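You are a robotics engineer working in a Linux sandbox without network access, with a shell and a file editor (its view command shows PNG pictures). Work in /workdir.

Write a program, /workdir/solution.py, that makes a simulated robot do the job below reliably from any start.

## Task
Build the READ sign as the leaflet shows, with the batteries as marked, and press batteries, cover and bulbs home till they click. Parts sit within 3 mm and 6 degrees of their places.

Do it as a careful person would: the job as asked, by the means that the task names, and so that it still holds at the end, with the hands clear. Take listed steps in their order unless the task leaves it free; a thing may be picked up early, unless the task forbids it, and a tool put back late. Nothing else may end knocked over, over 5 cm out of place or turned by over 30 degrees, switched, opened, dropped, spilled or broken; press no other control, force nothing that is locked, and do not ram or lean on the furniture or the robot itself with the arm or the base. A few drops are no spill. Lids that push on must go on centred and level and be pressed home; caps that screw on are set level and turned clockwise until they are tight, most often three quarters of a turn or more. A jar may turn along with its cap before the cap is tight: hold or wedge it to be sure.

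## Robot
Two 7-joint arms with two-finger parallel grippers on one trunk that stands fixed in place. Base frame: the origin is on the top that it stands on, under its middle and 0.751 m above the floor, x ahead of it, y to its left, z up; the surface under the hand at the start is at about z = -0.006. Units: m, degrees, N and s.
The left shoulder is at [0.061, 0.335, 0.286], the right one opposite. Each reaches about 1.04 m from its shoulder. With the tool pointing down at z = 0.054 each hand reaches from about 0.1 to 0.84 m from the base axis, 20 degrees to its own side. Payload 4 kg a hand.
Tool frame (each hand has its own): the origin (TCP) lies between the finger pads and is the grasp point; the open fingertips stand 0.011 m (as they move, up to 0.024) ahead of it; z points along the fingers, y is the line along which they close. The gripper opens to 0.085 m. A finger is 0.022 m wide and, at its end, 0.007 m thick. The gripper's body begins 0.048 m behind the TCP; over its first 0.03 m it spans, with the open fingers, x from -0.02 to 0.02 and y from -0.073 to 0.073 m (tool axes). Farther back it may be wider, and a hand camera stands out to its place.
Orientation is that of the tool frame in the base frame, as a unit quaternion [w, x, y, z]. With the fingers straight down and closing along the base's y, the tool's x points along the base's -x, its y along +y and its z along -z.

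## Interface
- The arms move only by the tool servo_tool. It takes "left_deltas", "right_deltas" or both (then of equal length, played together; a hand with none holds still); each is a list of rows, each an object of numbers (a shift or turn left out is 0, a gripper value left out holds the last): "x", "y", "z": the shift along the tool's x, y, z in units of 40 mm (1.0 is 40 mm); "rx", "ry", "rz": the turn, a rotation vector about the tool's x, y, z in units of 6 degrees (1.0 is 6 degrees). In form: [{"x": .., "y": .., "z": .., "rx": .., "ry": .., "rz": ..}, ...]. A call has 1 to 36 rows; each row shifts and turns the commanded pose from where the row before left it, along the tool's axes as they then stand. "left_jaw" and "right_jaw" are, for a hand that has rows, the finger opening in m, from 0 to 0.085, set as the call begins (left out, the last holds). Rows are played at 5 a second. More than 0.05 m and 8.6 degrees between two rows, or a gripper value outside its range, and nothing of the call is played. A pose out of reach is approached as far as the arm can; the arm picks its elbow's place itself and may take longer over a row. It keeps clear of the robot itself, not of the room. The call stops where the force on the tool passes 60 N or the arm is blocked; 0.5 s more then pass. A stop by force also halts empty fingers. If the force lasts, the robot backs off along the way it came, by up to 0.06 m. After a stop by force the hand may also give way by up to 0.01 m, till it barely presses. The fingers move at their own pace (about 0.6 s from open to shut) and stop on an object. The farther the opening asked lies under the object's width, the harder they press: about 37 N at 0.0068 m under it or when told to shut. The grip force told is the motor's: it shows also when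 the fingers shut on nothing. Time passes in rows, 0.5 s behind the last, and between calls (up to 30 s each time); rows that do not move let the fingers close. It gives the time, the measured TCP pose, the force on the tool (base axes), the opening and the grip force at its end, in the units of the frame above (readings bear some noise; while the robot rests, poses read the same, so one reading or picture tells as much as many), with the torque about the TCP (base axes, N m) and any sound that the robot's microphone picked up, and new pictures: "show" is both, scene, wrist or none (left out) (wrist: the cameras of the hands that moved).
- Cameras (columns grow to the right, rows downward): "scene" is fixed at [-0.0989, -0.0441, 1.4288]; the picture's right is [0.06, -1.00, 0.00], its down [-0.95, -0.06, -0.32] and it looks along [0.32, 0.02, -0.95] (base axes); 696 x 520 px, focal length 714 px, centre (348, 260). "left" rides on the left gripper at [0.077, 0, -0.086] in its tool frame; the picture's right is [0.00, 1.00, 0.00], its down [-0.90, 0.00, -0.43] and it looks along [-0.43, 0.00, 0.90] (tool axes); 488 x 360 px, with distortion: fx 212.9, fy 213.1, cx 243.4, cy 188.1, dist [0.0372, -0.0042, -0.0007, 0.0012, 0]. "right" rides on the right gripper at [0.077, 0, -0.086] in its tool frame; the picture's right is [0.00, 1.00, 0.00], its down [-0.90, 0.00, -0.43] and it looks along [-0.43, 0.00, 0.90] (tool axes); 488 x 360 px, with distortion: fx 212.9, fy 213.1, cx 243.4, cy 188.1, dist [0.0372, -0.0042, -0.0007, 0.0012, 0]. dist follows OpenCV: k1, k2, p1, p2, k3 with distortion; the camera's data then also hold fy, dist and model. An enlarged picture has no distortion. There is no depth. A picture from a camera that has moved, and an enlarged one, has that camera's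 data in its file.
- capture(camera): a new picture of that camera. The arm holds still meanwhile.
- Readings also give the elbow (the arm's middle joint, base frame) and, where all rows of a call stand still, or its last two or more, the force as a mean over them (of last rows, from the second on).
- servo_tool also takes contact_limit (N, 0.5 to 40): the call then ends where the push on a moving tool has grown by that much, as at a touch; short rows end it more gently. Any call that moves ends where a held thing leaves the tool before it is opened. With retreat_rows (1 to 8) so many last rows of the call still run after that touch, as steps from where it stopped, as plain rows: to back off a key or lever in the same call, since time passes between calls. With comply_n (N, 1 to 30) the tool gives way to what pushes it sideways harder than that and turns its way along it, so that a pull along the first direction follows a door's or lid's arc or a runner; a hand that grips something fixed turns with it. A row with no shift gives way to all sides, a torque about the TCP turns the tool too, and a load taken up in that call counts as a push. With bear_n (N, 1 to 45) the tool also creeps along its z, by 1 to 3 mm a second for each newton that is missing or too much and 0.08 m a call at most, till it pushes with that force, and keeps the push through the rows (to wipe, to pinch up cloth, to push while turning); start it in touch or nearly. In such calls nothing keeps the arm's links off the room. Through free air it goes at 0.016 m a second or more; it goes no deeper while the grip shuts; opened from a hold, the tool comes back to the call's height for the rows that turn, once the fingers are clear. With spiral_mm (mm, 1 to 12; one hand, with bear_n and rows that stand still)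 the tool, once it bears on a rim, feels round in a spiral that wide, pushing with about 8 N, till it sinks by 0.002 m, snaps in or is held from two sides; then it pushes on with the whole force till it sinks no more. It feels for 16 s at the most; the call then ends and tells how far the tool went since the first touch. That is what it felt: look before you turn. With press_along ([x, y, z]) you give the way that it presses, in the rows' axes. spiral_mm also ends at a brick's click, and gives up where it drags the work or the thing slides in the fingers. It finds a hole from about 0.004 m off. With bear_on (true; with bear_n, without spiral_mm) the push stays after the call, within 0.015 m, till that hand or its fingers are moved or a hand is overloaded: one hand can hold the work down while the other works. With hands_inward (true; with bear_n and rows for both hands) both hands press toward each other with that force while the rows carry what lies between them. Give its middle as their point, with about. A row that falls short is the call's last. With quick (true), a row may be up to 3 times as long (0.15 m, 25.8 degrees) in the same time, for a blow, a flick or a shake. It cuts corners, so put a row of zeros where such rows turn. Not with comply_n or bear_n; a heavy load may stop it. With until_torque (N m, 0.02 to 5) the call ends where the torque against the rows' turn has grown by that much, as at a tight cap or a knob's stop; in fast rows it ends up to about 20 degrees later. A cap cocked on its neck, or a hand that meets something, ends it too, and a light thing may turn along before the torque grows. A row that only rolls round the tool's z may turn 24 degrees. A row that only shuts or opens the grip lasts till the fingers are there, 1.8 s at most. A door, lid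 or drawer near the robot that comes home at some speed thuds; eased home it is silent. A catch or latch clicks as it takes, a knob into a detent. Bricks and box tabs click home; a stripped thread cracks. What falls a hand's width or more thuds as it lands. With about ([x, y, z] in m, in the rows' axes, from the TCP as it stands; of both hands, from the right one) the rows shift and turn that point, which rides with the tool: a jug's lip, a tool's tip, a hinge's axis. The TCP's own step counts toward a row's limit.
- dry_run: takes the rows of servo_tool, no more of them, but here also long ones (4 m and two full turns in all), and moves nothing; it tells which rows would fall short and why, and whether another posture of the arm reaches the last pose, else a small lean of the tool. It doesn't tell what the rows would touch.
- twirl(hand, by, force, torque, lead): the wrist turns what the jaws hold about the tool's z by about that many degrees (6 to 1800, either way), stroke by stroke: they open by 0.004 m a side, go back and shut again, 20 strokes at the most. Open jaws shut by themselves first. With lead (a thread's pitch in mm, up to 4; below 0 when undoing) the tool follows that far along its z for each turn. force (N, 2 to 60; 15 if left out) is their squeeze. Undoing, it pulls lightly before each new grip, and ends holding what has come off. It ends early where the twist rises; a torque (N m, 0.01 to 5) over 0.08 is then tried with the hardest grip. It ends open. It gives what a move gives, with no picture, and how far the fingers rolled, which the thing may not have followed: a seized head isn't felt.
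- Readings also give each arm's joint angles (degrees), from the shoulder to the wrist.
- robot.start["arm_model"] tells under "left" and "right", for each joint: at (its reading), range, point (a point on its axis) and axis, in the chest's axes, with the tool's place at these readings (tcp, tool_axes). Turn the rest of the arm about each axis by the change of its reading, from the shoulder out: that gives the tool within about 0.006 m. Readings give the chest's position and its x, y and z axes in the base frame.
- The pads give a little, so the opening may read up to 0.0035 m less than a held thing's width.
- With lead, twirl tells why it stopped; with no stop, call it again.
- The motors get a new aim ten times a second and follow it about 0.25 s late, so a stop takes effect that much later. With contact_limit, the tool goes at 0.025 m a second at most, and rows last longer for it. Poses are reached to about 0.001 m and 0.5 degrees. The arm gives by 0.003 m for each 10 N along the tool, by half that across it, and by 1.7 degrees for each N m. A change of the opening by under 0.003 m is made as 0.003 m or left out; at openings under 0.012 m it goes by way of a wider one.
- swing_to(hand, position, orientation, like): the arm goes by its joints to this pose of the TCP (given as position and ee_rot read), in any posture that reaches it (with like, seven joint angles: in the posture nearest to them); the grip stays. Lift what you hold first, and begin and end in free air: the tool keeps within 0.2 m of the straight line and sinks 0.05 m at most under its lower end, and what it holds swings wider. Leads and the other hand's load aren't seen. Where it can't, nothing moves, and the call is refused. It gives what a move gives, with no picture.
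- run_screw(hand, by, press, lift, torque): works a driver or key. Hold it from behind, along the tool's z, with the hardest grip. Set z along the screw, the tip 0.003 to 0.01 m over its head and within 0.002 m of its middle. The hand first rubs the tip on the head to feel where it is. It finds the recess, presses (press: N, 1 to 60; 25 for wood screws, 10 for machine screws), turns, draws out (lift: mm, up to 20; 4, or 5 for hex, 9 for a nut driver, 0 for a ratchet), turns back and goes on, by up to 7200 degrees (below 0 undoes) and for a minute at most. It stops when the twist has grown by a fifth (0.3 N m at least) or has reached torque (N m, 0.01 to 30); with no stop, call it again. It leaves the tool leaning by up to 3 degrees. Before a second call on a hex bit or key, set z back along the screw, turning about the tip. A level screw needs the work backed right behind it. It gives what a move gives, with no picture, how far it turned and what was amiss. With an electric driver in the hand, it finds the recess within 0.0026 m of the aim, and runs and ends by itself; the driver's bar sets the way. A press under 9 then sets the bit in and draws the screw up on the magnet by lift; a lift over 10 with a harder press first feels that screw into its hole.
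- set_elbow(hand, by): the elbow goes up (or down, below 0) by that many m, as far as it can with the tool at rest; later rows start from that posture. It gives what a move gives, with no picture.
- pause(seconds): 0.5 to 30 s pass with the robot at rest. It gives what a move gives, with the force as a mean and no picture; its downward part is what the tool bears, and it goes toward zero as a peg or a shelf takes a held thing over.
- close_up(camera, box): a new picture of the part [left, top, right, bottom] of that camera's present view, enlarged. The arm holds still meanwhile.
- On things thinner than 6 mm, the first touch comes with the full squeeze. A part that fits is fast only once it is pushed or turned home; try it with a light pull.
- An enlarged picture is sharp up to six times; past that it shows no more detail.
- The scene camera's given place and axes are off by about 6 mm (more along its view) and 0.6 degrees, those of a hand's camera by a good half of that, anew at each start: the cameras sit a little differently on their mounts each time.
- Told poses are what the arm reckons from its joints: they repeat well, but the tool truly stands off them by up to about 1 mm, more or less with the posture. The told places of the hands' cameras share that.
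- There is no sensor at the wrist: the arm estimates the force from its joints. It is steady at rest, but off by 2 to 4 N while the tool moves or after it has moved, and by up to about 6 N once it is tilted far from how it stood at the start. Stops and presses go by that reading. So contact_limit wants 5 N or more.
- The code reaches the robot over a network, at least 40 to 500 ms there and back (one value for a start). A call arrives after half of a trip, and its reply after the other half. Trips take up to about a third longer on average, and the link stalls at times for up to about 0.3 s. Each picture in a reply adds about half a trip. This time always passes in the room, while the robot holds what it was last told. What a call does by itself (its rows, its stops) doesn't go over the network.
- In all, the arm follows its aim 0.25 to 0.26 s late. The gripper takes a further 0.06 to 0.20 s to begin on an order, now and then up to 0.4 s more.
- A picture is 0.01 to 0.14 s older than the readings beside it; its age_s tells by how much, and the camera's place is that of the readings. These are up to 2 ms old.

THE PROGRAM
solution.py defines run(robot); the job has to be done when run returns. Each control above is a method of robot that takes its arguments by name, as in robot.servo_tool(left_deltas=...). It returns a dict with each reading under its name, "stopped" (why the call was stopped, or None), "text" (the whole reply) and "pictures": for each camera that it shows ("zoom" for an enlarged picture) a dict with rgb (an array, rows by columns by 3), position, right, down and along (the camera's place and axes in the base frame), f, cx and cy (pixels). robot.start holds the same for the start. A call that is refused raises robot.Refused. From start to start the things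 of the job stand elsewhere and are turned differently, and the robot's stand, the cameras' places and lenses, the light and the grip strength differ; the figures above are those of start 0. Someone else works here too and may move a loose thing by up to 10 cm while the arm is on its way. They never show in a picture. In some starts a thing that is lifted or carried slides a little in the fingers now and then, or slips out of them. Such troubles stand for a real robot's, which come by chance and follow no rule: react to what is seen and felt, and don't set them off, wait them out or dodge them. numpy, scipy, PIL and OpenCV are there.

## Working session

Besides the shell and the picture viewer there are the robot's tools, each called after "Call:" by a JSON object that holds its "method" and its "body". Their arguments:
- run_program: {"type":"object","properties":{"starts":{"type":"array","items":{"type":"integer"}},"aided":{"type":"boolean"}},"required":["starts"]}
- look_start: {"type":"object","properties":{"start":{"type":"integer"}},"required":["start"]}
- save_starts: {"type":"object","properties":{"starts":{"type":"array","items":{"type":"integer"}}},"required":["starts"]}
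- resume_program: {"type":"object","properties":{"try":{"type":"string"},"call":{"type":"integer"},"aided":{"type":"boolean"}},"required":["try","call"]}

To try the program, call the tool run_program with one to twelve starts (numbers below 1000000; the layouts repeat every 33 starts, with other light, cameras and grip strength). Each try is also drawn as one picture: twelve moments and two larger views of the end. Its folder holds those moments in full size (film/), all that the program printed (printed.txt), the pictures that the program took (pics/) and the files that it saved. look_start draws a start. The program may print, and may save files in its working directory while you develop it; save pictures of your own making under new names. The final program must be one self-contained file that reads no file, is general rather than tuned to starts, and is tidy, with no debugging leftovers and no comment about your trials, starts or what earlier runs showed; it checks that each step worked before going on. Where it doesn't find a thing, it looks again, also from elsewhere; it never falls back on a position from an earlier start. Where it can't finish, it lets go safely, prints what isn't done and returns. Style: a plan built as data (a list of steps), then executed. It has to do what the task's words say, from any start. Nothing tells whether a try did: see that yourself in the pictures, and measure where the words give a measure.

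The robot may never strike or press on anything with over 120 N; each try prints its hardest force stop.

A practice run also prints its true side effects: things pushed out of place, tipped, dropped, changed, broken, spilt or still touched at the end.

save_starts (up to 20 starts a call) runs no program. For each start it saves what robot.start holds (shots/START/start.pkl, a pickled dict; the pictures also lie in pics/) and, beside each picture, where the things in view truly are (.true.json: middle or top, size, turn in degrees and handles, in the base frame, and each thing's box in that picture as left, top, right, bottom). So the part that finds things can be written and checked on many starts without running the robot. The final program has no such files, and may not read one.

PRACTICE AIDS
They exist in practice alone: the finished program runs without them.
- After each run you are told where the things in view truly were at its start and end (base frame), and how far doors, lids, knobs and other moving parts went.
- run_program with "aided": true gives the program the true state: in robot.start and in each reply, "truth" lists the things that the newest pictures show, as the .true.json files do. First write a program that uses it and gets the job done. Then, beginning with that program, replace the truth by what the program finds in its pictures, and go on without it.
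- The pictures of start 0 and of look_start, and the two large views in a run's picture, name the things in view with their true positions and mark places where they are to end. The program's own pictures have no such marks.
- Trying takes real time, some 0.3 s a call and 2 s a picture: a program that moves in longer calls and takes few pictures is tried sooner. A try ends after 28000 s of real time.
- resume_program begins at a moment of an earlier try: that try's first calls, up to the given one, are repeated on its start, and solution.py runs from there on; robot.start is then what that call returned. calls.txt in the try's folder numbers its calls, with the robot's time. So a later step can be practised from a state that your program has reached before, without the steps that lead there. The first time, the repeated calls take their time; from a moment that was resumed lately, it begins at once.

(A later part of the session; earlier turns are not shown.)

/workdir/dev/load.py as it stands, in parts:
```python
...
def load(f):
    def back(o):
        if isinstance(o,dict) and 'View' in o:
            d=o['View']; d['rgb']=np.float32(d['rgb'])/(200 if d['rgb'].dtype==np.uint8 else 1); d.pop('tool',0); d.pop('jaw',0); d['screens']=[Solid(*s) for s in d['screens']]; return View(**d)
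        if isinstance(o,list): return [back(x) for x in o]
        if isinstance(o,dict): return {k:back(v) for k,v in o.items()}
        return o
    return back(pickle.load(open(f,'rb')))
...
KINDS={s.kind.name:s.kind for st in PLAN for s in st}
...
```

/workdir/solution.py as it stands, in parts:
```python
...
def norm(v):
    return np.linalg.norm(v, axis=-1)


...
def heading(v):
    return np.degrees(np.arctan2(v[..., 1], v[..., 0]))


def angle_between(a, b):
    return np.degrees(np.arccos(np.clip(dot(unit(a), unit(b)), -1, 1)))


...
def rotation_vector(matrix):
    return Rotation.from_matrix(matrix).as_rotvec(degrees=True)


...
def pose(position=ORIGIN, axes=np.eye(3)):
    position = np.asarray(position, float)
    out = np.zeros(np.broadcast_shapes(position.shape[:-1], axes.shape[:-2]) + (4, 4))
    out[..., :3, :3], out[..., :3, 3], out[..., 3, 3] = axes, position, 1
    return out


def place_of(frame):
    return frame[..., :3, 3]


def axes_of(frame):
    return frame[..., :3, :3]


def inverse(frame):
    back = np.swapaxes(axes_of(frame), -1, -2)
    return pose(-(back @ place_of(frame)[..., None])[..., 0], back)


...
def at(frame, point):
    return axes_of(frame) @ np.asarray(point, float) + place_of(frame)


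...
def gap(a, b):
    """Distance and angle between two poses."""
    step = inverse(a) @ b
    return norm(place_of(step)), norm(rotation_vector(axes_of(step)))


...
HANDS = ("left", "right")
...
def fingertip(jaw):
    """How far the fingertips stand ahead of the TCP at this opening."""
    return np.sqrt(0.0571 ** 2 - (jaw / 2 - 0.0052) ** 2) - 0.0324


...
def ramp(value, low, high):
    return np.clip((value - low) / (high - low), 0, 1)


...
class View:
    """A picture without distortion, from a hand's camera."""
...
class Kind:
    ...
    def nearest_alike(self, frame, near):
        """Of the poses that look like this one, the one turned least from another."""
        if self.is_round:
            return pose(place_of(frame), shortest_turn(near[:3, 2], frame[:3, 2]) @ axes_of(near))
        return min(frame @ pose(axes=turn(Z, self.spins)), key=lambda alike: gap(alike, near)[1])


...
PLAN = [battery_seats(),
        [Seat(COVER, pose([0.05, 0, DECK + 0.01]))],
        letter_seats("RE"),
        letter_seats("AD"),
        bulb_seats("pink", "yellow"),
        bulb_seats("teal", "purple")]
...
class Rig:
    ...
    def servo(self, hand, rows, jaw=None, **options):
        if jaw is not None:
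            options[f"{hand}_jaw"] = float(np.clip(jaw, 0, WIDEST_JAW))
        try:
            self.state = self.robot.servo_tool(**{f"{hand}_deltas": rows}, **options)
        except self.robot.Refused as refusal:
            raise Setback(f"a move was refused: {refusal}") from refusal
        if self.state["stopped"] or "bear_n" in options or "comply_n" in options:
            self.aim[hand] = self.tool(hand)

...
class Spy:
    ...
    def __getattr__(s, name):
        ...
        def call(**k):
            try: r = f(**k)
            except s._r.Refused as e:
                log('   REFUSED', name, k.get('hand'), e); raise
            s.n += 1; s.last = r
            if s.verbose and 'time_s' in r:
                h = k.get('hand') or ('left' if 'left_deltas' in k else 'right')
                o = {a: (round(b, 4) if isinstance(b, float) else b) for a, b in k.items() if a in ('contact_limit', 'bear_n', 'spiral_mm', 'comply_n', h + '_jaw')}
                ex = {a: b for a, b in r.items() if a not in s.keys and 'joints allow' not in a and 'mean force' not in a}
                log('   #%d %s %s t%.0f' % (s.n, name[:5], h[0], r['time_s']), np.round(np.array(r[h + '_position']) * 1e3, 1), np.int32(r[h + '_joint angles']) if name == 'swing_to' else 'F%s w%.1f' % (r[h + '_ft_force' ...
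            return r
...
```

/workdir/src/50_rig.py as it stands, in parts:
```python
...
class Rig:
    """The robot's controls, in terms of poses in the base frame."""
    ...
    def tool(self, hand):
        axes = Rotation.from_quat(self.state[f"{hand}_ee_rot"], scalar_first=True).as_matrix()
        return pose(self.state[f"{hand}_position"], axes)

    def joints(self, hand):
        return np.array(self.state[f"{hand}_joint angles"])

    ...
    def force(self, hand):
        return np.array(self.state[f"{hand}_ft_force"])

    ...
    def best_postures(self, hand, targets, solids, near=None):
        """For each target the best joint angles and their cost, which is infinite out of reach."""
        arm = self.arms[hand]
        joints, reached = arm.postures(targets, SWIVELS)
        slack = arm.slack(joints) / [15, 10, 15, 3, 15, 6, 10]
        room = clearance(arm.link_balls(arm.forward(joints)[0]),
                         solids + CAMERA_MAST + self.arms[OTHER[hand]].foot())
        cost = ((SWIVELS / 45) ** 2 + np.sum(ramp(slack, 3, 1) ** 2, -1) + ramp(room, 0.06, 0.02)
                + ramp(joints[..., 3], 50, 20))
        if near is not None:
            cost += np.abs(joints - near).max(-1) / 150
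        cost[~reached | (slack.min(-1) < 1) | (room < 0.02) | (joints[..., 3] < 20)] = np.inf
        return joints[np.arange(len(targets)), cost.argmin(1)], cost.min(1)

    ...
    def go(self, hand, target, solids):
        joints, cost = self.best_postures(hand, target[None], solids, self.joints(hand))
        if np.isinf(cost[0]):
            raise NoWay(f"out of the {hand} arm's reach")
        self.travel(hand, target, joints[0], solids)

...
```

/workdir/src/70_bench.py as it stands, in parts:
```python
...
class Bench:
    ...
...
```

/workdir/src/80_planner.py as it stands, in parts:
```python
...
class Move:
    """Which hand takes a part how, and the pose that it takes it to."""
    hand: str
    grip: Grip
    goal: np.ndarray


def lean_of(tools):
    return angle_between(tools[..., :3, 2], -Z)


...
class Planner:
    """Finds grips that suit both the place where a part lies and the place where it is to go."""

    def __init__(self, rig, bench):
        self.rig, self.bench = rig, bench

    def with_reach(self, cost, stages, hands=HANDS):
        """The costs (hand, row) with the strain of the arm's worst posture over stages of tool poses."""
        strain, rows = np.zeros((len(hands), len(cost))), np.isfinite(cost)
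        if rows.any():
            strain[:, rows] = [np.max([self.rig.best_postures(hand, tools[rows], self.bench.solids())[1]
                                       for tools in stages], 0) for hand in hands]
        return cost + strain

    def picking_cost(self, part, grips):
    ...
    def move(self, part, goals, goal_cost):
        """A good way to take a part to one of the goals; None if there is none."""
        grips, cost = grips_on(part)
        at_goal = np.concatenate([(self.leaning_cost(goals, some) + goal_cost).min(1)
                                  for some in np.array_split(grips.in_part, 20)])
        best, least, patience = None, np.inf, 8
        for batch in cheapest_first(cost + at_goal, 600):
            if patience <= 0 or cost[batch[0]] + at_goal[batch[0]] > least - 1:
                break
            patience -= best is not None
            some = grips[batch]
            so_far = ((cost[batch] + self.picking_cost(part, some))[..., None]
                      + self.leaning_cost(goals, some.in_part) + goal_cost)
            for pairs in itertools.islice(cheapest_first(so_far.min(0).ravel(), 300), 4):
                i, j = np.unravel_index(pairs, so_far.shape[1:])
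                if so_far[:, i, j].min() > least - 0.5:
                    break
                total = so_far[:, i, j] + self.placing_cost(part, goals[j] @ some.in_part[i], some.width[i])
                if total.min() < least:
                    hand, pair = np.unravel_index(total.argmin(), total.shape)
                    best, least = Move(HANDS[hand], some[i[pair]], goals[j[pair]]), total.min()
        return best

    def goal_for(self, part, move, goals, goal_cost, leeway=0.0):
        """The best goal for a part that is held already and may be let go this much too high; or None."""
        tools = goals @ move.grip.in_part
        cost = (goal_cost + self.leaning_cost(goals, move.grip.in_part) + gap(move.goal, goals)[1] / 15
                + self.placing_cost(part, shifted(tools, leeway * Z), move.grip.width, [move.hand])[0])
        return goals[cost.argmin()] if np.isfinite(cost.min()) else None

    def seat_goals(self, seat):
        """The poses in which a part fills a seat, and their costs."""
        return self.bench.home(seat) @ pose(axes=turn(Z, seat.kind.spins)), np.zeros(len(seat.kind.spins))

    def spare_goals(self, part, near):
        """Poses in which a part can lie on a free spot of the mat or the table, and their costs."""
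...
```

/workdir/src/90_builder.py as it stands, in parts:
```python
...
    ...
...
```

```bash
        return [part for part in self.parts if part.pose is not None and part is not without]

    def solids(self, without=None):
        return ([solid.within(self.frame) for solid in FURNITURE] + [solid.within(self.sign) for solid in SIGN_SOLIDS]
                + self.part_solids(without))

    def part_solids(self, without=None):
        return [solid.within(part.pose) for part in self.placed(without) for solid in part.kind.solids]

    def is_free(self, point, without):
        """Whether the middle of a part can be here."""
        bulk = ([solid.within(self.frame) for solid in [*FLOORS, BULB_RACK, *SHELF, CLOTH.grown(-0.015)]]
                + [BASE.within(self.sign)] + [solid.grown(-0.005) for solid in self.stand] + self.part_solids(without))
        return WORK_AREA.within(self.frame).distance(point) < 0 and all(solid.distance(point) > 0.002 for solid in bulk)

    def settled(self, kind, frame):
        """A measured pose, made level where it nearly is, and lifted out of the ground."""
        axes = axes_of(frame)
        upward = max(np.vstack([axes.T, -axes.T]), key=lambda axis: axis[2])
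        if norm(upward - Z) * norm(np.cross(kind.points @ axes.T, unit(np.cross(upward, Z)))).max() < 0.002:
            axes = shortest_turn(upward, Z) @ axes
        if kind.is_round:
            axes = turn(Z, heading(axes[:, 2])) @ turn(Y, angle_between(axes[:, 2], Z))
        points = apply(inverse(self.frame) @ pose(place_of(frame), axes), kind.points)
        sunk = max(-floor.distance(points).min() for floor in FLOORS)
        return pose(place_of(frame) + np.clip(sunk, 0, 0.002) * Z, axes)

    def patches(self, part, views, centre):
        """Patches from up to three places, from the views that show most of the part's colours here."""
        screens, chosen = self.solids(part), {}
        patches = {view: Patch(view, part.kind, centre, screens) for view in views if view.shows(view.project(centre))}
        for view in sorted(patches, key=lambda view: -patches[view].coloured.sum() * patches[view].share_seen ** 2):
            if all(gap(view.camera, other.camera)[0] > 0.03 for other in chosen):
                chosen[view] = patches[view]
        return list(chosen.values())[:3]

    def candidates(self, part, views, centre):
        """Poses of a part near a place, with their matches: as it last lay, as it can rest, or any other way."""
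        kind, patches = part.kind, self.patches(part, views, centre)
        if len(patches) < 2 or sum(patch.coloured.sum() for patch in patches) < 1500:
            return []
        found = search_poses(patches, centre, resting_orientations(kind))
        if part.pose is not None:
            found.append(climb(patches, part.pose, (0.1, 0.05, 0.025)))
        frame, score = max(found, key=lambda pair: pair[1])
        if score > 0.4 and (score < self.GOOD or kind.is_round):
            found += search_poses(patches, place_of(frame), all_orientations(kind))
        return distinct(kind, [(frame, score) for frame, score in found
                               if score > self.FAIR and self.is_free(place_of(frame), part)], 4, 15)

    def measure(self, part, views):
        """Take a part's exact pose from close views of where it last was; tells whether they show it."""
        found = self.candidates(part, views, place_of(part.pose))
        starts = [frame for frame, score in found if score > found[0][1] - 0.08]
        if part.kind is COVER:  # its silhouette hardly tells which way up it is
            starts = [frame @ pose(axes=turn(Y, roll)) for frame in [*starts[:1], part.pose]
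                      for roll in range(0, 360, 30)]
        fits = [fit_part(views, part.kind, frame, self.solids(part)) for frame in starts]
        fits = [fit_part(views, part.kind, frame, self.solids(part))
                for frame, _ in distinct(part.kind, [(fit.pose, fit.support) for fit in fits], 3, 3)]
        best = max(fits, key=lambda fit: fit.support, default=None)
        if best is None or best.share < 0.55:
            return False
        part.pose = self.settled(part.kind, best.pose)
        return True

    def review(self, views):
        """Count those loose parts as lost that these views should show and don't."""
        for part in self.parts:
            if part.is_loose:
                centre = place_of(part.pose)
                near = [view for view in views if norm(place_of(view.camera) - centre) < view.focus / 650]
                patches = [patch for patch in self.patches(part, near, centre) if patch.share_seen > 0.6]
                if patches and match(patches, part.pose) < self.POOR:
                    part.lose(centre)

    def discover(self, views):
        """Look for the lost parts in these views."""
        for part in self.parts:
            if not part.is_lost:
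                continue
            known = [(SIGN_COLOURS, self.sign)] + [(other.kind.pieces, other.pose) for other in self.placed()]
            tried, found, best = [], None, 0
            for centre in crossings(views, part.kind, known):
                if (best < self.GOOD and self.is_free(centre, part)
                        and all(norm(centre - other) > 0.4 * part.kind.radius for other in tried)):
                    tried.append(centre)
                    for frame, score in self.candidates(part, views, centre):
                        if score > best:
                            found, best = frame, score
            part.pose = found

    def track_sign(self, views):
        """Follow the sign's base, which is loose; tells whether these views show it about where it was."""
        from_base = inverse(np.array([view.camera for view in views]))
        change, hits, wanted = fit_outlines(
            [(view, DECK_MARKS, self.part_solids() + view.screens) for view in views],
            lambda x: shifted(from_base @ slid(self.sign, x), x[3:].reshape(-1, 3)),
            np.array(SLIDE_SPREAD + CAMERA_SPREAD * len(views)), (0.006, 0.003, 0.0015, 0.001))
        if hits.sum() < max(0.6 * wanted.sum(), 60):
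            return False
        self.move_sign(slid(self.sign, change))
        return True


E
cat > src/75_lookout.py <<'E'
# ---------------------------------------------------------------- looking round

class Lookout:
    """Keeps what is known of the bench true, with the hands' cameras."""
    SIDES = np.array([[-0.4, 0.6, 1], [-0.4, -0.6, 1], [0.6, 0, 1]])
    # Rounds of rows over the bench: the x looked at, the camera's lean along x, and the ys.
    ROUNDS = [[(0.02, -0.45, np.linspace(-0.42, 0.45, 7)), (0.02, 0.15, np.linspace(0.52, -0.49, 8))],
              [(0.22, -1.3, np.linspace(-0.6, 0.6, 9)), (-0.2, 0.4, np.linspace(0.6, -0.6, 9))]]

    def __init__(self, rig):
        """Find the sign, and with its help how the cameras sit on their mounts."""
        self.rig, self.bench = rig, Bench(find_sign(rig), rig.stand())
        found = [pair for hand in HANDS for pair in calibration_views(rig, hand, self.bench.sign, self.unsure_space())]
        sign, rig.mount_error = solve_mounts(found, self.bench.sign)
        self.bench = Bench(sign, rig.stand())

    def unsure_space(self):
        """What to keep out of while some part may be anywhere."""
        return self.bench.solids() + [WORK_AREA.within(self.bench.frame)]

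    def face(self, points, toward, distance, solids, unlike=()):
        """Bring the nearer hand's camera, or else the other's, to see the points; tells which, if any."""
        for hand in HANDS if points[:, 1].mean() > 0 else HANDS[::-1]:
            try:
                self.rig.look(hand, points, toward, distance, solids, unlike)
                return hand
            except NoWay:
                continue
        return None

    def views_round(self, points, distance, solids, areas):
        """Pictures of each area, from three sides of the points."""
        views, directions = [], []
        for toward in self.SIDES:
            if hand := self.face(points, toward, distance, solids, directions):
                directions.append(self.rig.eye(hand) - points.mean(0))
                views += [self.rig.picture(hand, area) for area in areas]
        return [views[i::len(areas)] for i in range(len(areas))]

    def survey(self, rows):
        frame, views = self.bench.frame, []
        for x, lean, ys in rows:
            for y in ys:
                points = apply(frame, combinations([x - 0.2, x, x + 0.2], [y - 0.1, y + 0.1], [0.04]).T)
                if hand := self.face(points, Z + lean * X, 0.33, self.unsure_space()):
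                    views += [self.rig.picture(hand, apply(frame, combinations(xs, [y - 0.18, y + 0.18], [0]).T))
                              for xs in ([x - 0.26, x + 0.08], [x - 0.08, x + 0.28])]
        self.bench.review(views)
        self.bench.discover(views)

    def search_nearby(self):
        """Look for each newly lost part round the place where it last was."""
        for part in self.bench.parts * 2:
            if part.is_lost and part.last_place is not None:
                area = part.last_place * [1, 1, 0] + circle(0.11 + part.kind.radius, 8)
                part.last_place = None
                views, = self.views_round(area + 0.04 * Z, 0.31, self.unsure_space(), [area])
                self.bench.review(views)
                self.bench.discover(views)

    def search(self, kinds):
        """Look further and further, till no part of these kinds is lost."""
        self.search_nearby()
        for rows in self.ROUNDS:
            if any(part.is_lost and part.kind in kinds for part in self.bench.parts):
                self.survey(rows)

    def inspect(self, part):
        """Measure a part and its neighbours from close by."""
        bench, centre, radius = self.bench, place_of(part.pose), part.kind.radius
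        top = apply(part.pose, part.kind.points)[:, 2].max()
        points = np.r_[centre[:2], max(centre[2] + 0.015, top - 0.03)] + circle(radius, 6)
        close, wide = self.views_round(points, 0.2, bench.solids(),
                                       [centre + sphere(radius + 0.035, 30), centre + circle(0.2, 8)])
        if len(close) < 2:
            raise Setback(f"no view of the {part.kind.name}")
        bench.track_sign(wide)
        for other in bench.placed(part):
            if other.is_loose and clearance(moved_balls(other.pose, other.kind.balls),
                                            [solid.within(part.pose) for solid in part.kind.solids]) < 0.025:
                bench.measure(other, close)
        found = bench.measure(part, close)
        bench.review(wide)
        if not found:
            part.lose(centre)
        if any(other.is_lost and other.last_place is not None for other in bench.parts):
            raise Setback(f"the {part.kind.name} or something near it has moved")

    def confirm(self, hand, part):
        """A last glance before the fingers go down: is everything still where it was?"""
        centre = place_of(part.pose)
        close = self.rig.picture(hand, centre + sphere(part.kind.radius + 0.02, 30))
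        patch = Patch(close, part.kind, centre, self.bench.solids(part))
        fit = fit_part([close], part.kind, part.pose, self.bench.solids(part))
        aside = norm(np.cross(place_of(fit.pose) - centre, unit(centre - place_of(close.camera))))
        if fit.wanted.sum() > 20 and (fit.share < 0.5 or aside > 0.003) and match([patch], part.pose) < 0.7:
            raise Setback(f"the {part.kind.name} is no longer where it was")
        self.bench.review([self.rig.picture(hand, centre + circle(0.2, 8))])
        if any(other.is_lost and other.last_place is not None for other in self.bench.parts):
            raise Setback(f"something near the {part.kind.name} has moved")

    def watch(self, holder, points):
        """Bring the free hand's camera to see the points crosswise to the holding hand's."""
        rig, centre = self.rig, points.mean(0)
        eyes = eyes_round(centre, [0.22, 0.29, 0.38])
        seen = in_sight(eyes[:, None], points, self.bench.solids() + rig.limb(holder) + rig.stand()).mean(1)
        offsets, own = eyes - centre, rig.eye(holder) - centre
        cost = (10 * (1 - seen) + 6 * dot(unit(offsets), unit(own)) ** 2 + 8 * norm(offsets)
                + 3 * dot(unit(offsets[:, :2]), unit(own[:2])) ** 2 + ((angle_between(offsets, Z) - 52) / 20) ** 2)
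        wake = [solid.within(pose(height * Z)).grown(0.005) for solid in rig.limb(holder) for height in (-0.025, 0.03)]
        rig.look_from(OTHER[holder], points, eyes, cost, self.bench.solids() + wake)

    def locate_held(self, kind, move, watching):
        """Measure how a part sits in the fingers above its seat, and where the sign is."""
        rig, bench, hand = self.rig, self.bench, move.hand
        expected = rig.tool(hand) @ inverse(move.grip.in_part)
        points = apply(expected, kind.points)
        if not watching:
            low = points[points[:, 2] < points[:, 2].min() + 0.021]
            self.watch(hand, low[::1 + len(low) // 24])
        areas = [np.vstack([points + 0.012 * way for way in (X, Y, Z, -X, -Y, -Z)]),
                 np.r_[points.mean(0)[:2], bench.sign[2, 3] + DECK] + circle(0.085, 8)]
        close, wide = ([rig.picture(camera, area) for camera in (hand, OTHER[hand])] for area in areas)
        fit, sign = fit_held(close, wide, kind, rig.tool(hand), expected, bench.sign, bench.part_solids())
        if fit.share < 0.5:
            raise Setback(f"cannot make out the {kind.name} in the fingers")
        bench.move_sign(sign)
        move.grip.in_part = inverse(kind.nearest_alike(fit.pose, expected)) @ rig.tool(hand)

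    def check_seated(self, part):
        """See that a part sits in its seat; otherwise it counts as loose again."""
        bench, home = self.bench, part.pose
        points = place_of(home) + (part.kind.radius * 0.6) * Z + circle(part.kind.radius, 6)
        views, = self.views_round(points, 0.22, bench.solids(), [place_of(home) + sphere(part.kind.radius + 0.035, 30)])
        fit = fit_part(views, part.kind, home, bench.solids(part))
        return fit


E
python3 - <<'E'
def sub(f,a,b,n=1):
    s=open(f).read(); assert a in s,(f,a); open(f,'w').write(s.replace(a,b,n))
sub('src/10_geometry.py','''def gap(a, b):''','''def slid(frame, change):
    """A frame moved along its x and y and turned about its z."""
    return frame @ pose([change[0], change[1], 0], turn(Z, change[2]))


def gap(a, b):''')
sub('src/47_finding.py','''may be from its told place
''','''may be from its told place
SLIDE_SPREAD = [0.003, 0.003, 1]
''')
open('src/47_finding.py','a').write('''def fit_held(close, wide, kind, tool, expected, sign, screens):
    """A held part's pose and the sign's, from close and wide views by the holding hand and the other."""
    pads = tool @ pose(0.015 * Z)
    skew = 6 if kind.is_round else 0.3
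    spread = np.r_[0.003, 0.0001, 0.003, skew, 8, skew, SLIDE_SPREAD, [0.0001] * 3, [0.0004] * 3]
    from_base = inverse(np.array([view.camera for view in close + wide]))
    patches = [Patch(view, kind, place_of(expected), screens) for view in close]
    results = []
    for start in (expected, climb(patches, expected, (0.1, 0.05, 0.025))[0]):
        held = inverse(pads) @ start
        own = [solid.within(start).grown(0.001) for solid in kind.solids]
        change, hits, wanted = fit_outlines(
            [(view, kind.pieces, screens + view.screens) for view in close]
            + [(view, DECK_MARKS, screens + own + view.screens) for view in wide],
            lambda x: shifted(from_base @ np.repeat([nudged(pads, x) @ held, slid(sign, x[6:])], 2, 0),
                              np.tile(x[9:].reshape(2, 3), (2, 1))),
            spread, (0.005, 0.003, 0.002, 0.0012, 0.0008))
        results.append((Fit(nudged(pads, change) @ held, hits, wanted), slid(sign, change[6:])))
    return max(results, key=lambda result: result[0].support)


''')
E
cat > src/90_builder.py <<'E'
# ---------------------------------------------------------------- doing the job

class Builder:
    """Works through the plan, one seat at a time, and recovers from setbacks."""
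    TOUCH = 7
    TRIES = 14  # for each seat

    def __init__(self, rig):
        self.rig, self.lookout = rig, Lookout(rig)
        self.bench = self.lookout.bench
        self.planner = Planner(rig, self.bench)
        self.carried = None  # the part in the fingers, and its move
        self.done = set()

    def build(self):
        for step in PLAN:
            tries = dict.fromkeys(step, 0)
            while open_seats := [seat for seat in step if seat not in self.done and tries[seat] < self.TRIES]:
                seat = min(open_seats, key=lambda seat: tries[seat] // 4)
                tries[seat] += 1
                try:
                    self.clear_hands()
                    self.fill(seat)
                except Setback as setback:
                    print(f"Setback with the {seat.kind.name}: {setback}")
            if not self.done.issuperset(step):
                return

    def fill(self, seat):
        """Bring a part nearer to being fast in this seat."""
        self.lookout.search([seat.kind])
        part = self.part_for(seat)
        clicks = self.rig.clicks
        if not part.seat:
            self.lookout.inspect(part)
            move = self.planner.move(part, *self.planner.seat_goals(seat))
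            if move is None:
                self.make_way(part)
                return
            self.pick(part, move)
            self.insert(part, move, seat)
        if seat.kind.clicks and self.rig.clicks == clicks:
            self.press(part)
        self.lookout.check_seated(part)
        self.done.add(seat)

    def part_for(self, seat):
        """The part that is in a seat already, or else the handiest loose one of its kind."""
        parts = [part for part in self.bench.placed() if part.kind is seat.kind and part.seat in (seat, None)]
        if not parts:
            raise Setback("it is nowhere to be seen")
        return min(parts, key=lambda part: (part.seat is None,
                                            gap(part.pose, self.bench.home(seat))[0] + 0.05 * len(part.failed_grips)))

    def make_way(self, part):
        """Lay a part where it is easier to take, or else its nearest neighbour."""
        loose = sorted((other for other in self.bench.parts if other.is_loose),
                       key=lambda other: gap(other.pose, part.pose)[0])
        for other in loose[:3]:
            if other is not part:
                self.lookout.inspect(other)
            if move := self.planner.move(other, *self.planner.spare_goals(other, place_of(other.pose))):
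                self.pick(other, move)
                self.lay_down(other, move)
                return
        raise Setback("no grip suits it")

    def pick(self, part, move):
        rig, hand, grip = self.rig, move.hand, move.grip
        _, raised, *_, start = way_out(grip.tool)
        part.failed_grips.append(grip.tool)
        rig.park(OTHER[hand], self.bench.solids())
        rig.hold(hand, jaw=grip.opening)
        rig.go(hand, start, self.bench.solids())
        self.lookout.confirm(hand, part)
        if rig.glide(hand, raised, 0.005, contact_limit=self.TOUCH):
            rig.glide(hand, grip.tool, 0.003, contact_limit=self.TOUCH)
        if gap(rig.tool(hand), grip.tool)[0] > 0.002:
            raise Setback("the fingers met something on their way down")
        rig.hold(hand, 2, jaw=0)
        if rig.jaw(hand) < grip.width - 0.005:
            rig.hold(hand, jaw=grip.opening)
            raise Setback("the fingers missed it")
        part.pose, part.is_carried, self.carried = None, True, (part, move)
        rig.load[hand] = moved_balls(inverse(grip.in_part), part.kind.balls)
        for target in (raised, start):
            rig.glide(hand, target, 0.005)
            self.check_grip()

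    def check_grip(self):
        part, move = self.carried
        if self.rig.state["stopped"]:
            self.rig.hold(move.hand, 2)
        if self.rig.jaw(move.hand) < move.grip.width - 0.005:
            part.lose(place_of(self.rig.tool(move.hand) @ inverse(move.grip.in_part)))
            self.carried, self.rig.load[move.hand] = None, NO_LOAD
            raise Setback(f"the {part.kind.name} slipped out of the fingers")

    def lower(self, move):
        """Lower the held part till it touches; tells how far above its goal it is then."""
        tool = move.goal @ move.grip.in_part
        self.rig.glide(move.hand, shifted(tool, -0.002 * Z), 0.0015, contact_limit=self.TOUCH - 1)
        self.check_grip()
        return self.rig.tool(move.hand)[2, 3] - tool[2, 3]

    def let_go(self, part, move):
        rig, hand = self.rig, move.hand
        part.pose, part.is_carried = rig.tool(hand) @ inverse(move.grip.in_part), False
        self.carried, rig.load[hand] = None, NO_LOAD
        rig.hold(hand, 2, jaw=move.grip.width + RELEASE)
        rig.withdraw(hand, self.bench.solids())

    def lay_down(self, part, move):
        tool = move.goal @ move.grip.in_part
        self.rig.go(move.hand, shifted(tool, ABOVE * Z), self.bench.solids())
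        self.lower(move)
        self.let_go(part, move)

    def line_up(self, part, move, seat):
        """Bring the held part to hover right above its seat, by what the cameras see of both."""
        rig, hand, hover = self.rig, move.hand, (part.kind.entry + 0.008) * Z
        watching = False
        for _ in range(5):
            goal = self.planner.goal_for(part, move, *self.planner.seat_goals(seat), 0.4 * part.kind.engaged)
            if goal is None:
                raise Setback("it does not go into its seat the way that it is held")
            move.goal, target = goal, shifted(goal @ move.grip.in_part, hover)
            distance, angle = gap(rig.tool(hand), target)
            if distance > 0.015 or angle > 8:
                rig.withdraw(hand, self.bench.solids())
                rig.park(OTHER[hand], self.bench.solids())
                rig.go(hand, shifted(target, ABOVE * Z - hover), self.bench.solids())
                watching = False
            rig.glide(hand, target, 0.003, contact_limit=2 * self.TOUCH)
            self.check_grip()
            if watching and distance < 0.003 and angle < 4:
                return
            self.lookout.locate_held(part.kind, move, watching)
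            rig.load[hand], watching = moved_balls(inverse(move.grip.in_part), part.kind.balls), True
        raise Setback("it does not keep still in the fingers")

    def insert(self, part, move, seat):
        rig, hand, kind = self.rig, move.hand, part.kind
        clicks = rig.clicks
        for attempt in range(3):
            self.line_up(part, move, seat)
            hovering, height = rig.aim[hand], self.lower(move)
            if height > kind.engaged and attempt:
                before = rig.tool(hand)[2, 3]
                rig.bear(hand, 8, 2, spiral_mm=2)
                height += rig.tool(hand)[2, 3] - before
            if height < kind.engaged:
                break
            rig.glide(hand, hovering, 0.004)
        else:
            raise Setback("it does not find its way into the seat")
        for force in (12, 22, 32) if kind.clicks else (8,):
            if rig.clicks == clicks:
                rig.bear(hand, force, 6)
        self.let_go(part, move)
        part.seat, part.pose = seat, self.bench.home(seat)

    def press(self, part):
        """Press a part home with the shut fingertips."""
        rig, clicks = self.rig, self.rig.clicks
        hand, tool = self.planner.press(part)
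        rig.park(OTHER[hand], self.bench.solids())
        rig.hold(hand, jaw=0)
        rig.go(hand, shifted(tool, ABOVE * Z), self.bench.solids())
        rig.glide(hand, shifted(tool, -0.002 * Z), 0.002, contact_limit=self.TOUCH)
        for force in (20, 33, 45):
            if rig.clicks == clicks:
                rig.bear(hand, force, 6)
        rig.glide(hand, shifted(tool, ABOVE * Z), 0.008)
        if rig.clicks == clicks:
            raise Setback("it does not click")

    def clear_hands(self):
        """Lay down what is still in the fingers, and bring both hands out into the open."""
        if self.carried:
            self.rig.hold(self.carried[1].hand, 2)
            self.check_grip()
        for hand in HANDS:
            self.rig.withdraw(hand, self.bench.solids())
        if self.carried:
            part, move = self.carried
            self.rig.park(OTHER[move.hand], self.bench.solids())
            goal = self.planner.goal_for(part, move, *self.planner.spare_goals(part, place_of(self.rig.tool(move.hand))))
            move.goal = move.grip.tool @ inverse(move.grip.in_part) if goal is None else goal
            self.lay_down(part, move)

    def finish(self):
        self.clear_hands()
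        for hand in HANDS:
            self.rig.park(hand, self.bench.solids())


def run(robot):
    builder = Builder(Rig(robot))
    builder.build()
    builder.finish()
    missing = [seat.kind.name for step in PLAN for seat in step if seat not in builder.done]
    print("Not done: " + ", ".join(missing) if missing else "The sign is built.")
E
cat > /tmp/t4.py <<'E'
exec(open('dev/load.py').read())
F=pickle.load(open('/tmp/found.pkl','rb')); print(F.keys())
for k in map(int,sys.argv[1:]):
    D=load(f'runs/014_start{k}/data.pkl'); rig=rig_of(k); b=Bench(D['sign'],rig.stand())
    b.parts=[Part(KINDS[n],b.settled(KINDS[n],T)) for (n,T,V) in D['close']]; pl=Planner(rig,b); print('start',k)
    for seat in [s for st in PLAN for s in st]:
        p=next(p for p in b.parts if p.kind is seat.kind and not p.seat); t=time.time()
        m=pl.move(p,*pl.seat_goals(seat)); how='direct'
        if m is None: m=pl.move(p,*pl.spare_goals(p,place_of(p.pose))); how='STAGE'
        if m is None: print(p.kind.name,'NONE','%.0fs'%(time.time()-t))
        else: print('%-11s'%p.kind.name,how,m.hand,'lean %d/%d'%(lean_of(m.grip.tool),lean_of(m.goal@m.grip.in_part)),'open %.0f'%(1e3*(m.grip.opening-m.grip.width)),'tip in part',(1e3*at(m.grip.in_part,fingertip(m.grip.width)*Z)).round(1),'%.0fs'%(time.time()-t))
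        p.seat=seat; p.pose=b.home(seat)
E
(python3 /tmp/t4.py 6 8 > /tmp/o1 2>&1 & python3 /tmp/t4.py 10 12 > /tmp/o2 2>&1; wait; cat /tmp/o1 /tmp/o2)
```

```text
dict_keys([8, 12, 6, 10])
start 6
battery     direct right lean 9/10 open 12 tip in part [ 3.4 -0.   0.6] 0s
battery     direct right lean 0/0 open 12 tip in part [3.5 0.  0. ] 0s
cover       direct left lean 40/39 open 40 tip in part [-0.   5.9 -1.6] 1s
letter R    direct left lean 0/0 open 12 tip in part [-1. 19. -0.] 0s
letter E    direct right lean 0/0 open 12 tip in part [-1. 19.  0.] 0s
letter A    direct left lean 3/0 open 12 tip in part [-1. 19.  0.] 0s
letter D    direct left lean 0/0 open 12 tip in part [-1. 19.  0.] 0s
pink bulb   STAGE left lean 30/23 open 12 tip in part [-1.2 -1.6 -7.1] 7s
pink bulb   direct left lean 29/24 open 12 tip in part [ 2.1  0.  -4.5] 0s
yellow bulb direct right lean 9/9 open 12 tip in part [-1.6 -0.4 -9.4] 0s
yellow bulb direct left lean 25/25 open 12 tip in part [ 1.5  3.5 -3.1] 1s
teal bulb   direct right lean 39/22 open 12 tip in part [ 2.8 -0.  -6.9] 0s
teal bulb   STAGE left lean 0/3 open 12 tip in part [ 7.4  0.  -1.5] 4s
purple bulb direct left lean 18/78 open 8 tip in part [3.8 1.7 2.7] 3s
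purple bulb direct left lean 39/2 open 12 tip in part [ 0.3 -0.  -7.5] 0s
start 8
battery     STAGE left lean 9/4 open 12 tip in part [ 3.4 -0.6  0. ] 2s
battery NONE 3s
cover NONE 3s
letter R    direct left lean 9/9 open 12 tip in part [ 1.8 19.2  0. ] 0s
letter E    direct right lean 0/0 open 12 tip in part [-1. 19. -0.] 0s
letter A    direct left lean 3/0 open 12 tip in part [-0.9 19.  -0. ] 0s
letter D    direct left lean 2/1 open 12 tip in part [-1.5 19.  -0. ] 1s
pink bulb   STAGE left lean 9/4 open 12 tip in part [ 7.4  0.  -1.3] 4s
pink bulb   STAGE right lean 0/3 open 12 tip in part [ 7.4  0.  -1.4] 4s
yellow bulb direct right lean 29/17 open 12 tip in part [ 1.5  0.  -4.8] 0s
yellow bulb direct right lean 29/20 open 12 tip in part [ 2.6 -0.  -7. ] 0s
teal bulb   direct left lean 9/49 open 12 tip in part [ 8.  -0.  -2.3] 0s
teal bulb   direct left lean 30/17 open 12 tip in part [ 0.   1.5 -4.8] 0s
purple bulb direct left lean 10/80 open 4 tip in part [4.  0.7 2.8] 1s
purple bulb direct left lean 17/75 open 12 tip in part [ 3.3  0.9 -0.9] 2s
dict_keys([8, 12, 6, 10])
start 10
battery     direct left lean 0/0 open 12 tip in part [ 3.5  0.  -0. ] 0s
battery     direct left lean 0/0 open 12 tip in part [ 3.5  0.  -0. ] 0s
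cover       STAGE right lean 52/46 open 12 tip in part [  3.1 -29.7  -0. ] 1s
letter R    direct right lean 0/0 open 12 tip in part [-1. 19.  0.] 0s
letter E    direct right lean 0/0 open 12 tip in part [-1. 19. -0.] 0s
letter A    direct right lean 4/1 open 12 tip in part [-1.5 19.  -0. ] 0s
letter D    direct left lean 10/8 open 12 tip in part [ 1.2 19.2 -0. ] 0s
pink bulb   direct right lean 17/79 open 12 tip in part [ 3.3 -0.9 -0.6] 1s
pink bulb   direct left lean 19/70 open 12 tip in part [ 5.9 -0.   1.6] 2s
yellow bulb direct left lean 50/32 open 4 tip in part [-0.3 -0.  -6.1] 2s
yellow bulb STAGE left lean 9/9 open 12 tip in part [ 7.5  0.  -0.7] 4s
teal bulb   direct right lean 39/30 open 12 tip in part [ 2.6 -0.  -4.3] 0s
teal bulb   direct left lean 5/9 open 12 tip in part [ 1.3  0.8 -9.4] 0s
purple bulb direct right lean 59/32 open 12 tip in part [ 1.7 -0.7 -3. ] 1s
purple bulb direct right lean 19/72 open 12 tip in part [ 4.8 -0.  -1.5] 1s
start 12
battery     STAGE right lean 9/10 open 12 tip in part [ 2.8  0.  11.9] 3s
battery     direct right lean 0/0 open 12 tip in part [3.5 0.  0. ] 0s
cover NONE 2s
letter R    direct left lean 10/7 open 12 tip in part [ 1.2 19.1  0. ] 0s
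letter E    direct right lean 0/0 open 12 tip in part [-1. 19.  0.] 0s
letter A    direct right lean 0/0 open 12 tip in part [-1. 19.  0.] 0s
letter D    direct left lean 0/0 open 12 tip in part [-1. 19.  0.] 0s
pink bulb   direct right lean 29/39 open 12 tip in part [ 3.2  0.  -3.9] 0s
pink bulb   direct right lean 20/61 open 12 tip in part [ 6.1 -0.1  0.6] 1s
yellow bulb direct left lean 70/21 open 12 tip in part [-1.4 -0.  -5.9] 0s
yellow bulb direct left lean 29/12 open 12 tip in part [ 1.6 -0.  -7.3] 0s
teal bulb   direct right lean 19/35 open 12 tip in part [ 2.9  0.  -4.1] 0s
teal bulb   direct left lean 39/41 open 12 tip in part [ 2.3 -0.  -2.6] 1s
purple bulb STAGE right lean 15/17 open 12 tip in part [ 3.4 -0.8  0.2] 3s
purple bulb STAGE left lean 10/16 open 12 tip in part [5.  0.  0.2] 3s
```

```bash
cd /workdir; ls runs/014_start6 runs/014_start6/pics | head -20; ls runs/014_start6/pics | wc -l; head -5 runs/014_start6/calls.txt; tail -2 runs/014_start6/calls.txt; python3 -c "
exec(open('dev/load.py').read())
D=load('runs/014_start6/data.pkl'); f=sorted(glob.glob('runs/014_start6/pics/*.png')+glob.glob('runs/014_start6/pics/*.jpg'))[-1]; im=cv2.imread(f)[...,::-1]/255; print(f,np.abs(im-D['close'][-1][2][-1].rgb).max())"
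```

```text
runs/014_start6:
calls.txt
data.pkl
film
film.png
log.txt
pics
printed.txt
solution.py

runs/014_start6/pics:
000_left.json
000_left.png
000_right.json
000_right.png
000_scene.json
000_scene.png
006_zoom.json
006_zoom.png
009_zoom.json
178
1 1.0 s servo_tool
2 2.3 s servo_tool
3 6.4 s swing_to
4 9.8 s swing_to
5 10.0 s close_up
169 393.3 s swing_to
170 393.5 s close_up
runs/014_start6/pics/203_zoom.png 0.0024510042340147864
```

```bash
cd /workdir; cat > dev/hooks.py <<'E'

# ---- development only
import pickle, time, traceback, io, builtins
np.set_printoptions(precision=1, suppress=True, linewidth=200)
_LOG = open('log.txt', 'w'); _SNAP = open('snaps.pkl', 'wb'); _S = dict(n=0, pics=0, t=0, truth=[], snaps=0, depth=0, b=None, sb=[]); _RGB = {}
def log(*a): builtins.print(*a, file=_LOG, flush=True)
def print(*a):
    log('PRINT', *a)
    if str(a[0]).startswith('Setback'): _S['sb'].append('#%d %s' % (_S['n'], a[0][17:80]))
    else: builtins.print(*a)
class Spy:
    def __init__(s, robot):
        s._r = robot; s.start = robot.start; s.Refused = robot.Refused; s.keys = set(robot.start) | {'truth'}
    def __getattr__(s, name):
        f = getattr(s._r, name)
        def call(**k):
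            try: r = f(**k)
            except s._r.Refused as e:
                log('      REFUSED', name, k.get('hand'), e); raise
            _S['n'] += 1; _S['t'] = r.get('time_s', _S['t'])
            if r.get('truth'): _S['truth'] = r['truth']; _S.setdefault('truths', {})[_S['pics']] = r['truth']
            if name != 'close_up':
                h = k.get('hand') or ('left' if 'left_deltas' in k else 'right')
                o = {a: (round(b, 4) if isinstance(b, float) else b) for a, b in k.items() if a in ('contact_limit', 'bear_n', 'spiral_mm', 'comply_n', h + '_jaw')}
                ex = {a: b for a, b in r.items() if a not in s.keys and 'joints allow' not in a and 'mean force' not in a}
                log('      #%d %s %s t%.0f' % (_S['n'], name[:5], h[0], r['time_s']), np.array(r[h + '_position']) * 1e3, np.int32(r[h + '_joint angles']) if name == 'swing_to' else 'F%s' % r[h + '_ft_force'], 'w%.1f' % (r[h + '_width'] * 1e3), o or '', 'STOP ' + r['stopped'] if r['stopped'] else '', ex or '')
            return r
        return call
class _P(pickle.Pickler):
    def persistent_id(s, o):
        if isinstance(o, Kind): return ('kind', o.name)
        if isinstance(o, Seat): return ('seat', [x for st in PLAN for x in st].index(o))
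        if isinstance(o, Spy): return ('none', 0)
        if isinstance(o, np.ndarray) and o.ndim == 3 and o.size > 100000: return ('blank', o.shape)
        if isinstance(o, type) and globals().get(o.__name__) is o and o.__module__ == View.__module__: return ('class', o.__name__)
    def reducer_override(s, o):
        if isinstance(o, View):
            import copyreg
            return copyreg._reconstructor, (View, object, None), dict(o.__dict__, rgb=None, masks={})
        return NotImplemented
def _show(o):
    if isinstance(o, Part): return '<%s %s>' % (o.kind.name, 'None' if o.pose is None else '%s z%s' % (place_of(o.pose) * 1e3, np.int32([angle_between(o.pose[:3, 2], Z), heading(o.pose[:3, 2])])))
    if isinstance(o, Seat): return 'seat%d' % [x for st in PLAN for x in st].index(o)
    if isinstance(o, Move): return '<%s lean %d/%d w%.0f+%.0f tip%s c%.1f>' % (o.hand, lean_of(o.grip.tool), lean_of(o.goal @ o.grip.in_part), o.grip.width * 1e3, (o.grip.opening - o.grip.width) * 1e3, 1e3 * at(o.grip.in_part, fingertip(o.grip.width) * Z), getattr(o, 'cost', 0))
    if isinstance(o, Fit): return '<fit %s/%s>' % (o.hits, o.wanted)
    if isinstance(o, Kind): return o.name
    if isinstance(o, (float, np.floating)): return '%.4f' % o
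    if isinstance(o, (str, bool, np.bool_, int)) or o is None: return str(o)
    return '.'
def _wrap(cls, name, snap=False):
    if not hasattr(cls, name): return
    f = getattr(cls, name)
    def g(self, *a, **k):
        tag = ''
        if snap:
            buf = io.BytesIO(); _P(buf).dump((name, self, a, k)); pickle.dump(buf.getvalue(), _SNAP); _SNAP.flush(); tag = 'S%d' % _S['snaps']; _S['snaps'] += 1
        head = ' ' * _S['depth'] + name + ' ' + tag; t = time.process_time()
        if not snap: log(head, *map(_show, a))
        before = {p: p.is_lost for p in self.parts} if cls is Bench else {}
        sign = getattr(self, 'sign', None)
        _S['depth'] += 1
        try: r = f(self, *a, **k)
        finally: _S['depth'] -= 1
        if snap or r is not None and _show(r) != '.':
            log(head, *(map(_show, a) if snap else []), '->', _show(r), *[_show(p) for p in before if before[p] != p.is_lost], '%.0fs' % (time.process_time() - t),
                *(['sign', 1e3 * place_of(inverse(sign) @ self.sign), '%.2f' % heading((inverse(sign) @ self.sign)[:3, 0])] if sign is not None and sign is not self.sign else []))
        return r
    setattr(cls, name, g)
for _n in 'fill make_way pick let_go lay_down line_up insert press lower finish'.split(): _wrap(Builder, _n)
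for _n in 'survey inspect confirm check_seated refind_sign'.split(): _wrap(Lookout, _n)
for _n in 'measure review discover track_sign still_there sits_home'.split(): _wrap(Bench, _n, True)
for _n in 'move goal_for press'.split(): _wrap(Planner, _n, True)
_picture = Rig.picture
def _pic(self, hand, points):
    v = _picture(self, hand, points); v.number = _S['pics']; _S['pics'] += 1; return v
Rig.picture = _pic
_fit_held = fit_held
def fit_held(*a):
    buf = io.BytesIO(); _P(buf).dump(('fit_held', None, a, {})); pickle.dump(buf.getvalue(), _SNAP); _SNAP.flush(); _S['snaps'] += 1
    t = time.process_time(); fit, sign = _fit_held(*a); kind, tool, expected, old = a[2:6]; T = kind.nearest_alike(fit.pose, expected)
    log('    fit_held S%d' % (_S['snaps'] - 1), kind.name, _show(fit), 'in tool', (place_of(T) - place_of(expected)) @ axes_of(tool) * 1e3, rotation_vector(axes_of(T) @ axes_of(expected).T) @ axes_of(tool), 'sign', 1e3 * place_of(inverse(old) @ sign)[:2], '%.2f' % heading((inverse(old) @ sign)[:3, 0]), '%.0fs' % (time.process_time() - t))
    return fit, sign
_run = run
def run(robot):
    t = time.time()
    try: _run(Spy(robot))
    except Exception: log(traceback.format_exc()); builtins.print(traceback.format_exc()[-500:])
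    pickle.dump(_S.get('truths'), open('truths.pkl', 'wb'))
    builtins.print('real %.0f s, cpu %.0f s, %d setbacks' % (time.time() - t, time.process_time(), len(_S['sb'])), *_S['sb'][:5], sep=' | ')
E
cat >> dev/load.py <<'E'

import io,os,re
SEATS=[s for st in PLAN for s in st]
def rundir(r): return sorted(glob.glob(f'/workdir/runs/*{r}' if 'start' in str(r) else f'/workdir/runs/*_start{r}'))[-1]
def zooms(r): return sorted(glob.glob(rundir(r)+'/pics/*_zoom.png'),key=lambda f:int(os.path.basename(f).split('_')[0]))
def snaps(r):
    out=[]; f=open(rundir(r)+'/snaps.pkl','rb')
    while True:
        try: out.append(pickle.load(f))
        except EOFError: return out
def snap(r,i,raw=None,pics=True):
    class U(pickle.Unpickler):
        def persistent_load(s,p):
            return {'kind':lambda x:KINDS[x],'seat':lambda x:SEATS[x],'none':lambda x:None,'blank':lambda x:np.zeros(x,'u1'),'class':lambda x:globals()[x]}[p[0]](p[1])
    name,self,a,k=U(io.BytesIO(raw or snaps(r)[i])).load(); Z_=zooms(r) if pics else None
    def fill(o):
        if isinstance(o,View) and o.rgb is None: o.rgb=np.float32(cv2.imread(Z_[o.number])[...,::-1]/255)
        elif isinstance(o,(list,tuple)): [fill(x) for x in o]
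    if pics: fill(a)
    return name,self,a
E
cat > dev/mk.sh <<'E'
#!/bin/sh
cd /workdir; if [ "$1" = final ]; then cat src/*.py > solution.py; else cat src/*.py dev/hooks.py "$@" > solution.py; fi; python3 -c "import ast;ast.parse(open('solution.py').read())"; wc -l solution.py
E
chmod +x dev/mk.sh
python3 - <<'E'
def sub(f,a,b,n=1):
    s=open(f).read(); assert a in s,(f,a); open(f,'w').write(s.replace(a,b,n))
sub('src/50_rig.py','''                + ramp(joints[..., 3], 50, 20))''','''                + 2 * ramp(joints[..., 3], 100, 20) ** 2)''')
sub('src/80_planner.py','''    goal: np.ndarray
''','''    goal: np.ndarray
    cost: float
''')
sub('src/80_planner.py','''best, least = Move(HANDS[hand], some[i[pair]], goals[j[pair]]), total.min()''','''least = total.min()
                    best = Move(HANDS[hand], some[i[pair]], goals[j[pair]], least)''')
sub('src/80_planner.py','''        return cost + strain
''','''        shoulders = np.array([[self.rig.arms[hand].shoulder] for hand in hands])
        return cost + strain + 2 * norm(place_of(stages[0]) - shoulders) ** 2
''')
sub('src/80_planner.py','''    def goal_for(''','''    def move_aside(self, part, seat=None):
        """A move to a free spot, if it can be to one from where the part goes straight into this seat."""
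        goals, cost = self.spare_goals(part, place_of(part.pose))
        moves, lying = [], part.pose
        while len(moves) < (6 if seat else 1) and (move := self.move(part, goals, cost)):
            moves.append(move)
            if seat:
                part.pose = self.bench.settled(part.kind, move.goal)
                onward = self.move(part, *self.seat_goals(seat))
                part.pose = lying
                move.cost += onward.cost if onward else 100
                if onward and onward.cost < self.EASY:
                    break
                cost = cost + [10 * (gap(part.kind.nearest_alike(goal, move.goal), move.goal)[1] < 40)
                               for goal in goals]
        return min(moves, key=lambda move: move.cost, default=None)

    def goal_for(''')
sub('src/80_planner.py','''where it is to go."""
''','''where it is to go."""
    EASY = 13  # the cost up to which a move is not worth improving on
''')
sub('src/90_builder.py','self.make_way(part)','self.make_way(part, seat)')
sub('src/90_builder.py','def make_way(self, part)','def make_way(self, part, seat)')
sub('src/90_builder.py','self.planner.move(other, *self.planner.spare_goals(other, place_of(other.pose)))','self.planner.move_aside(other, seat if other is part else None)')
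E
cat > dev/ed.py <<'E'
def sub(f,a,b,n=1):
    import glob
    f=glob.glob('/workdir/src/%s*'%f)[0] if isinstance(f,int) else f
    s=open(f).read(); assert a in s,(f,a); open(f,'w').write(s.replace(a,b,n))
def between(f,a,b,new):
    import glob
    f=glob.glob('/workdir/src/%s*'%f)[0]
    s=open(f).read(); i=s.index(a); j=s.index(b,i+1) if b else len(s); open(f,'w').write(s[:i]+new+s[j:])
E
dev/mk.sh
```

```text
2112 solution.py
```

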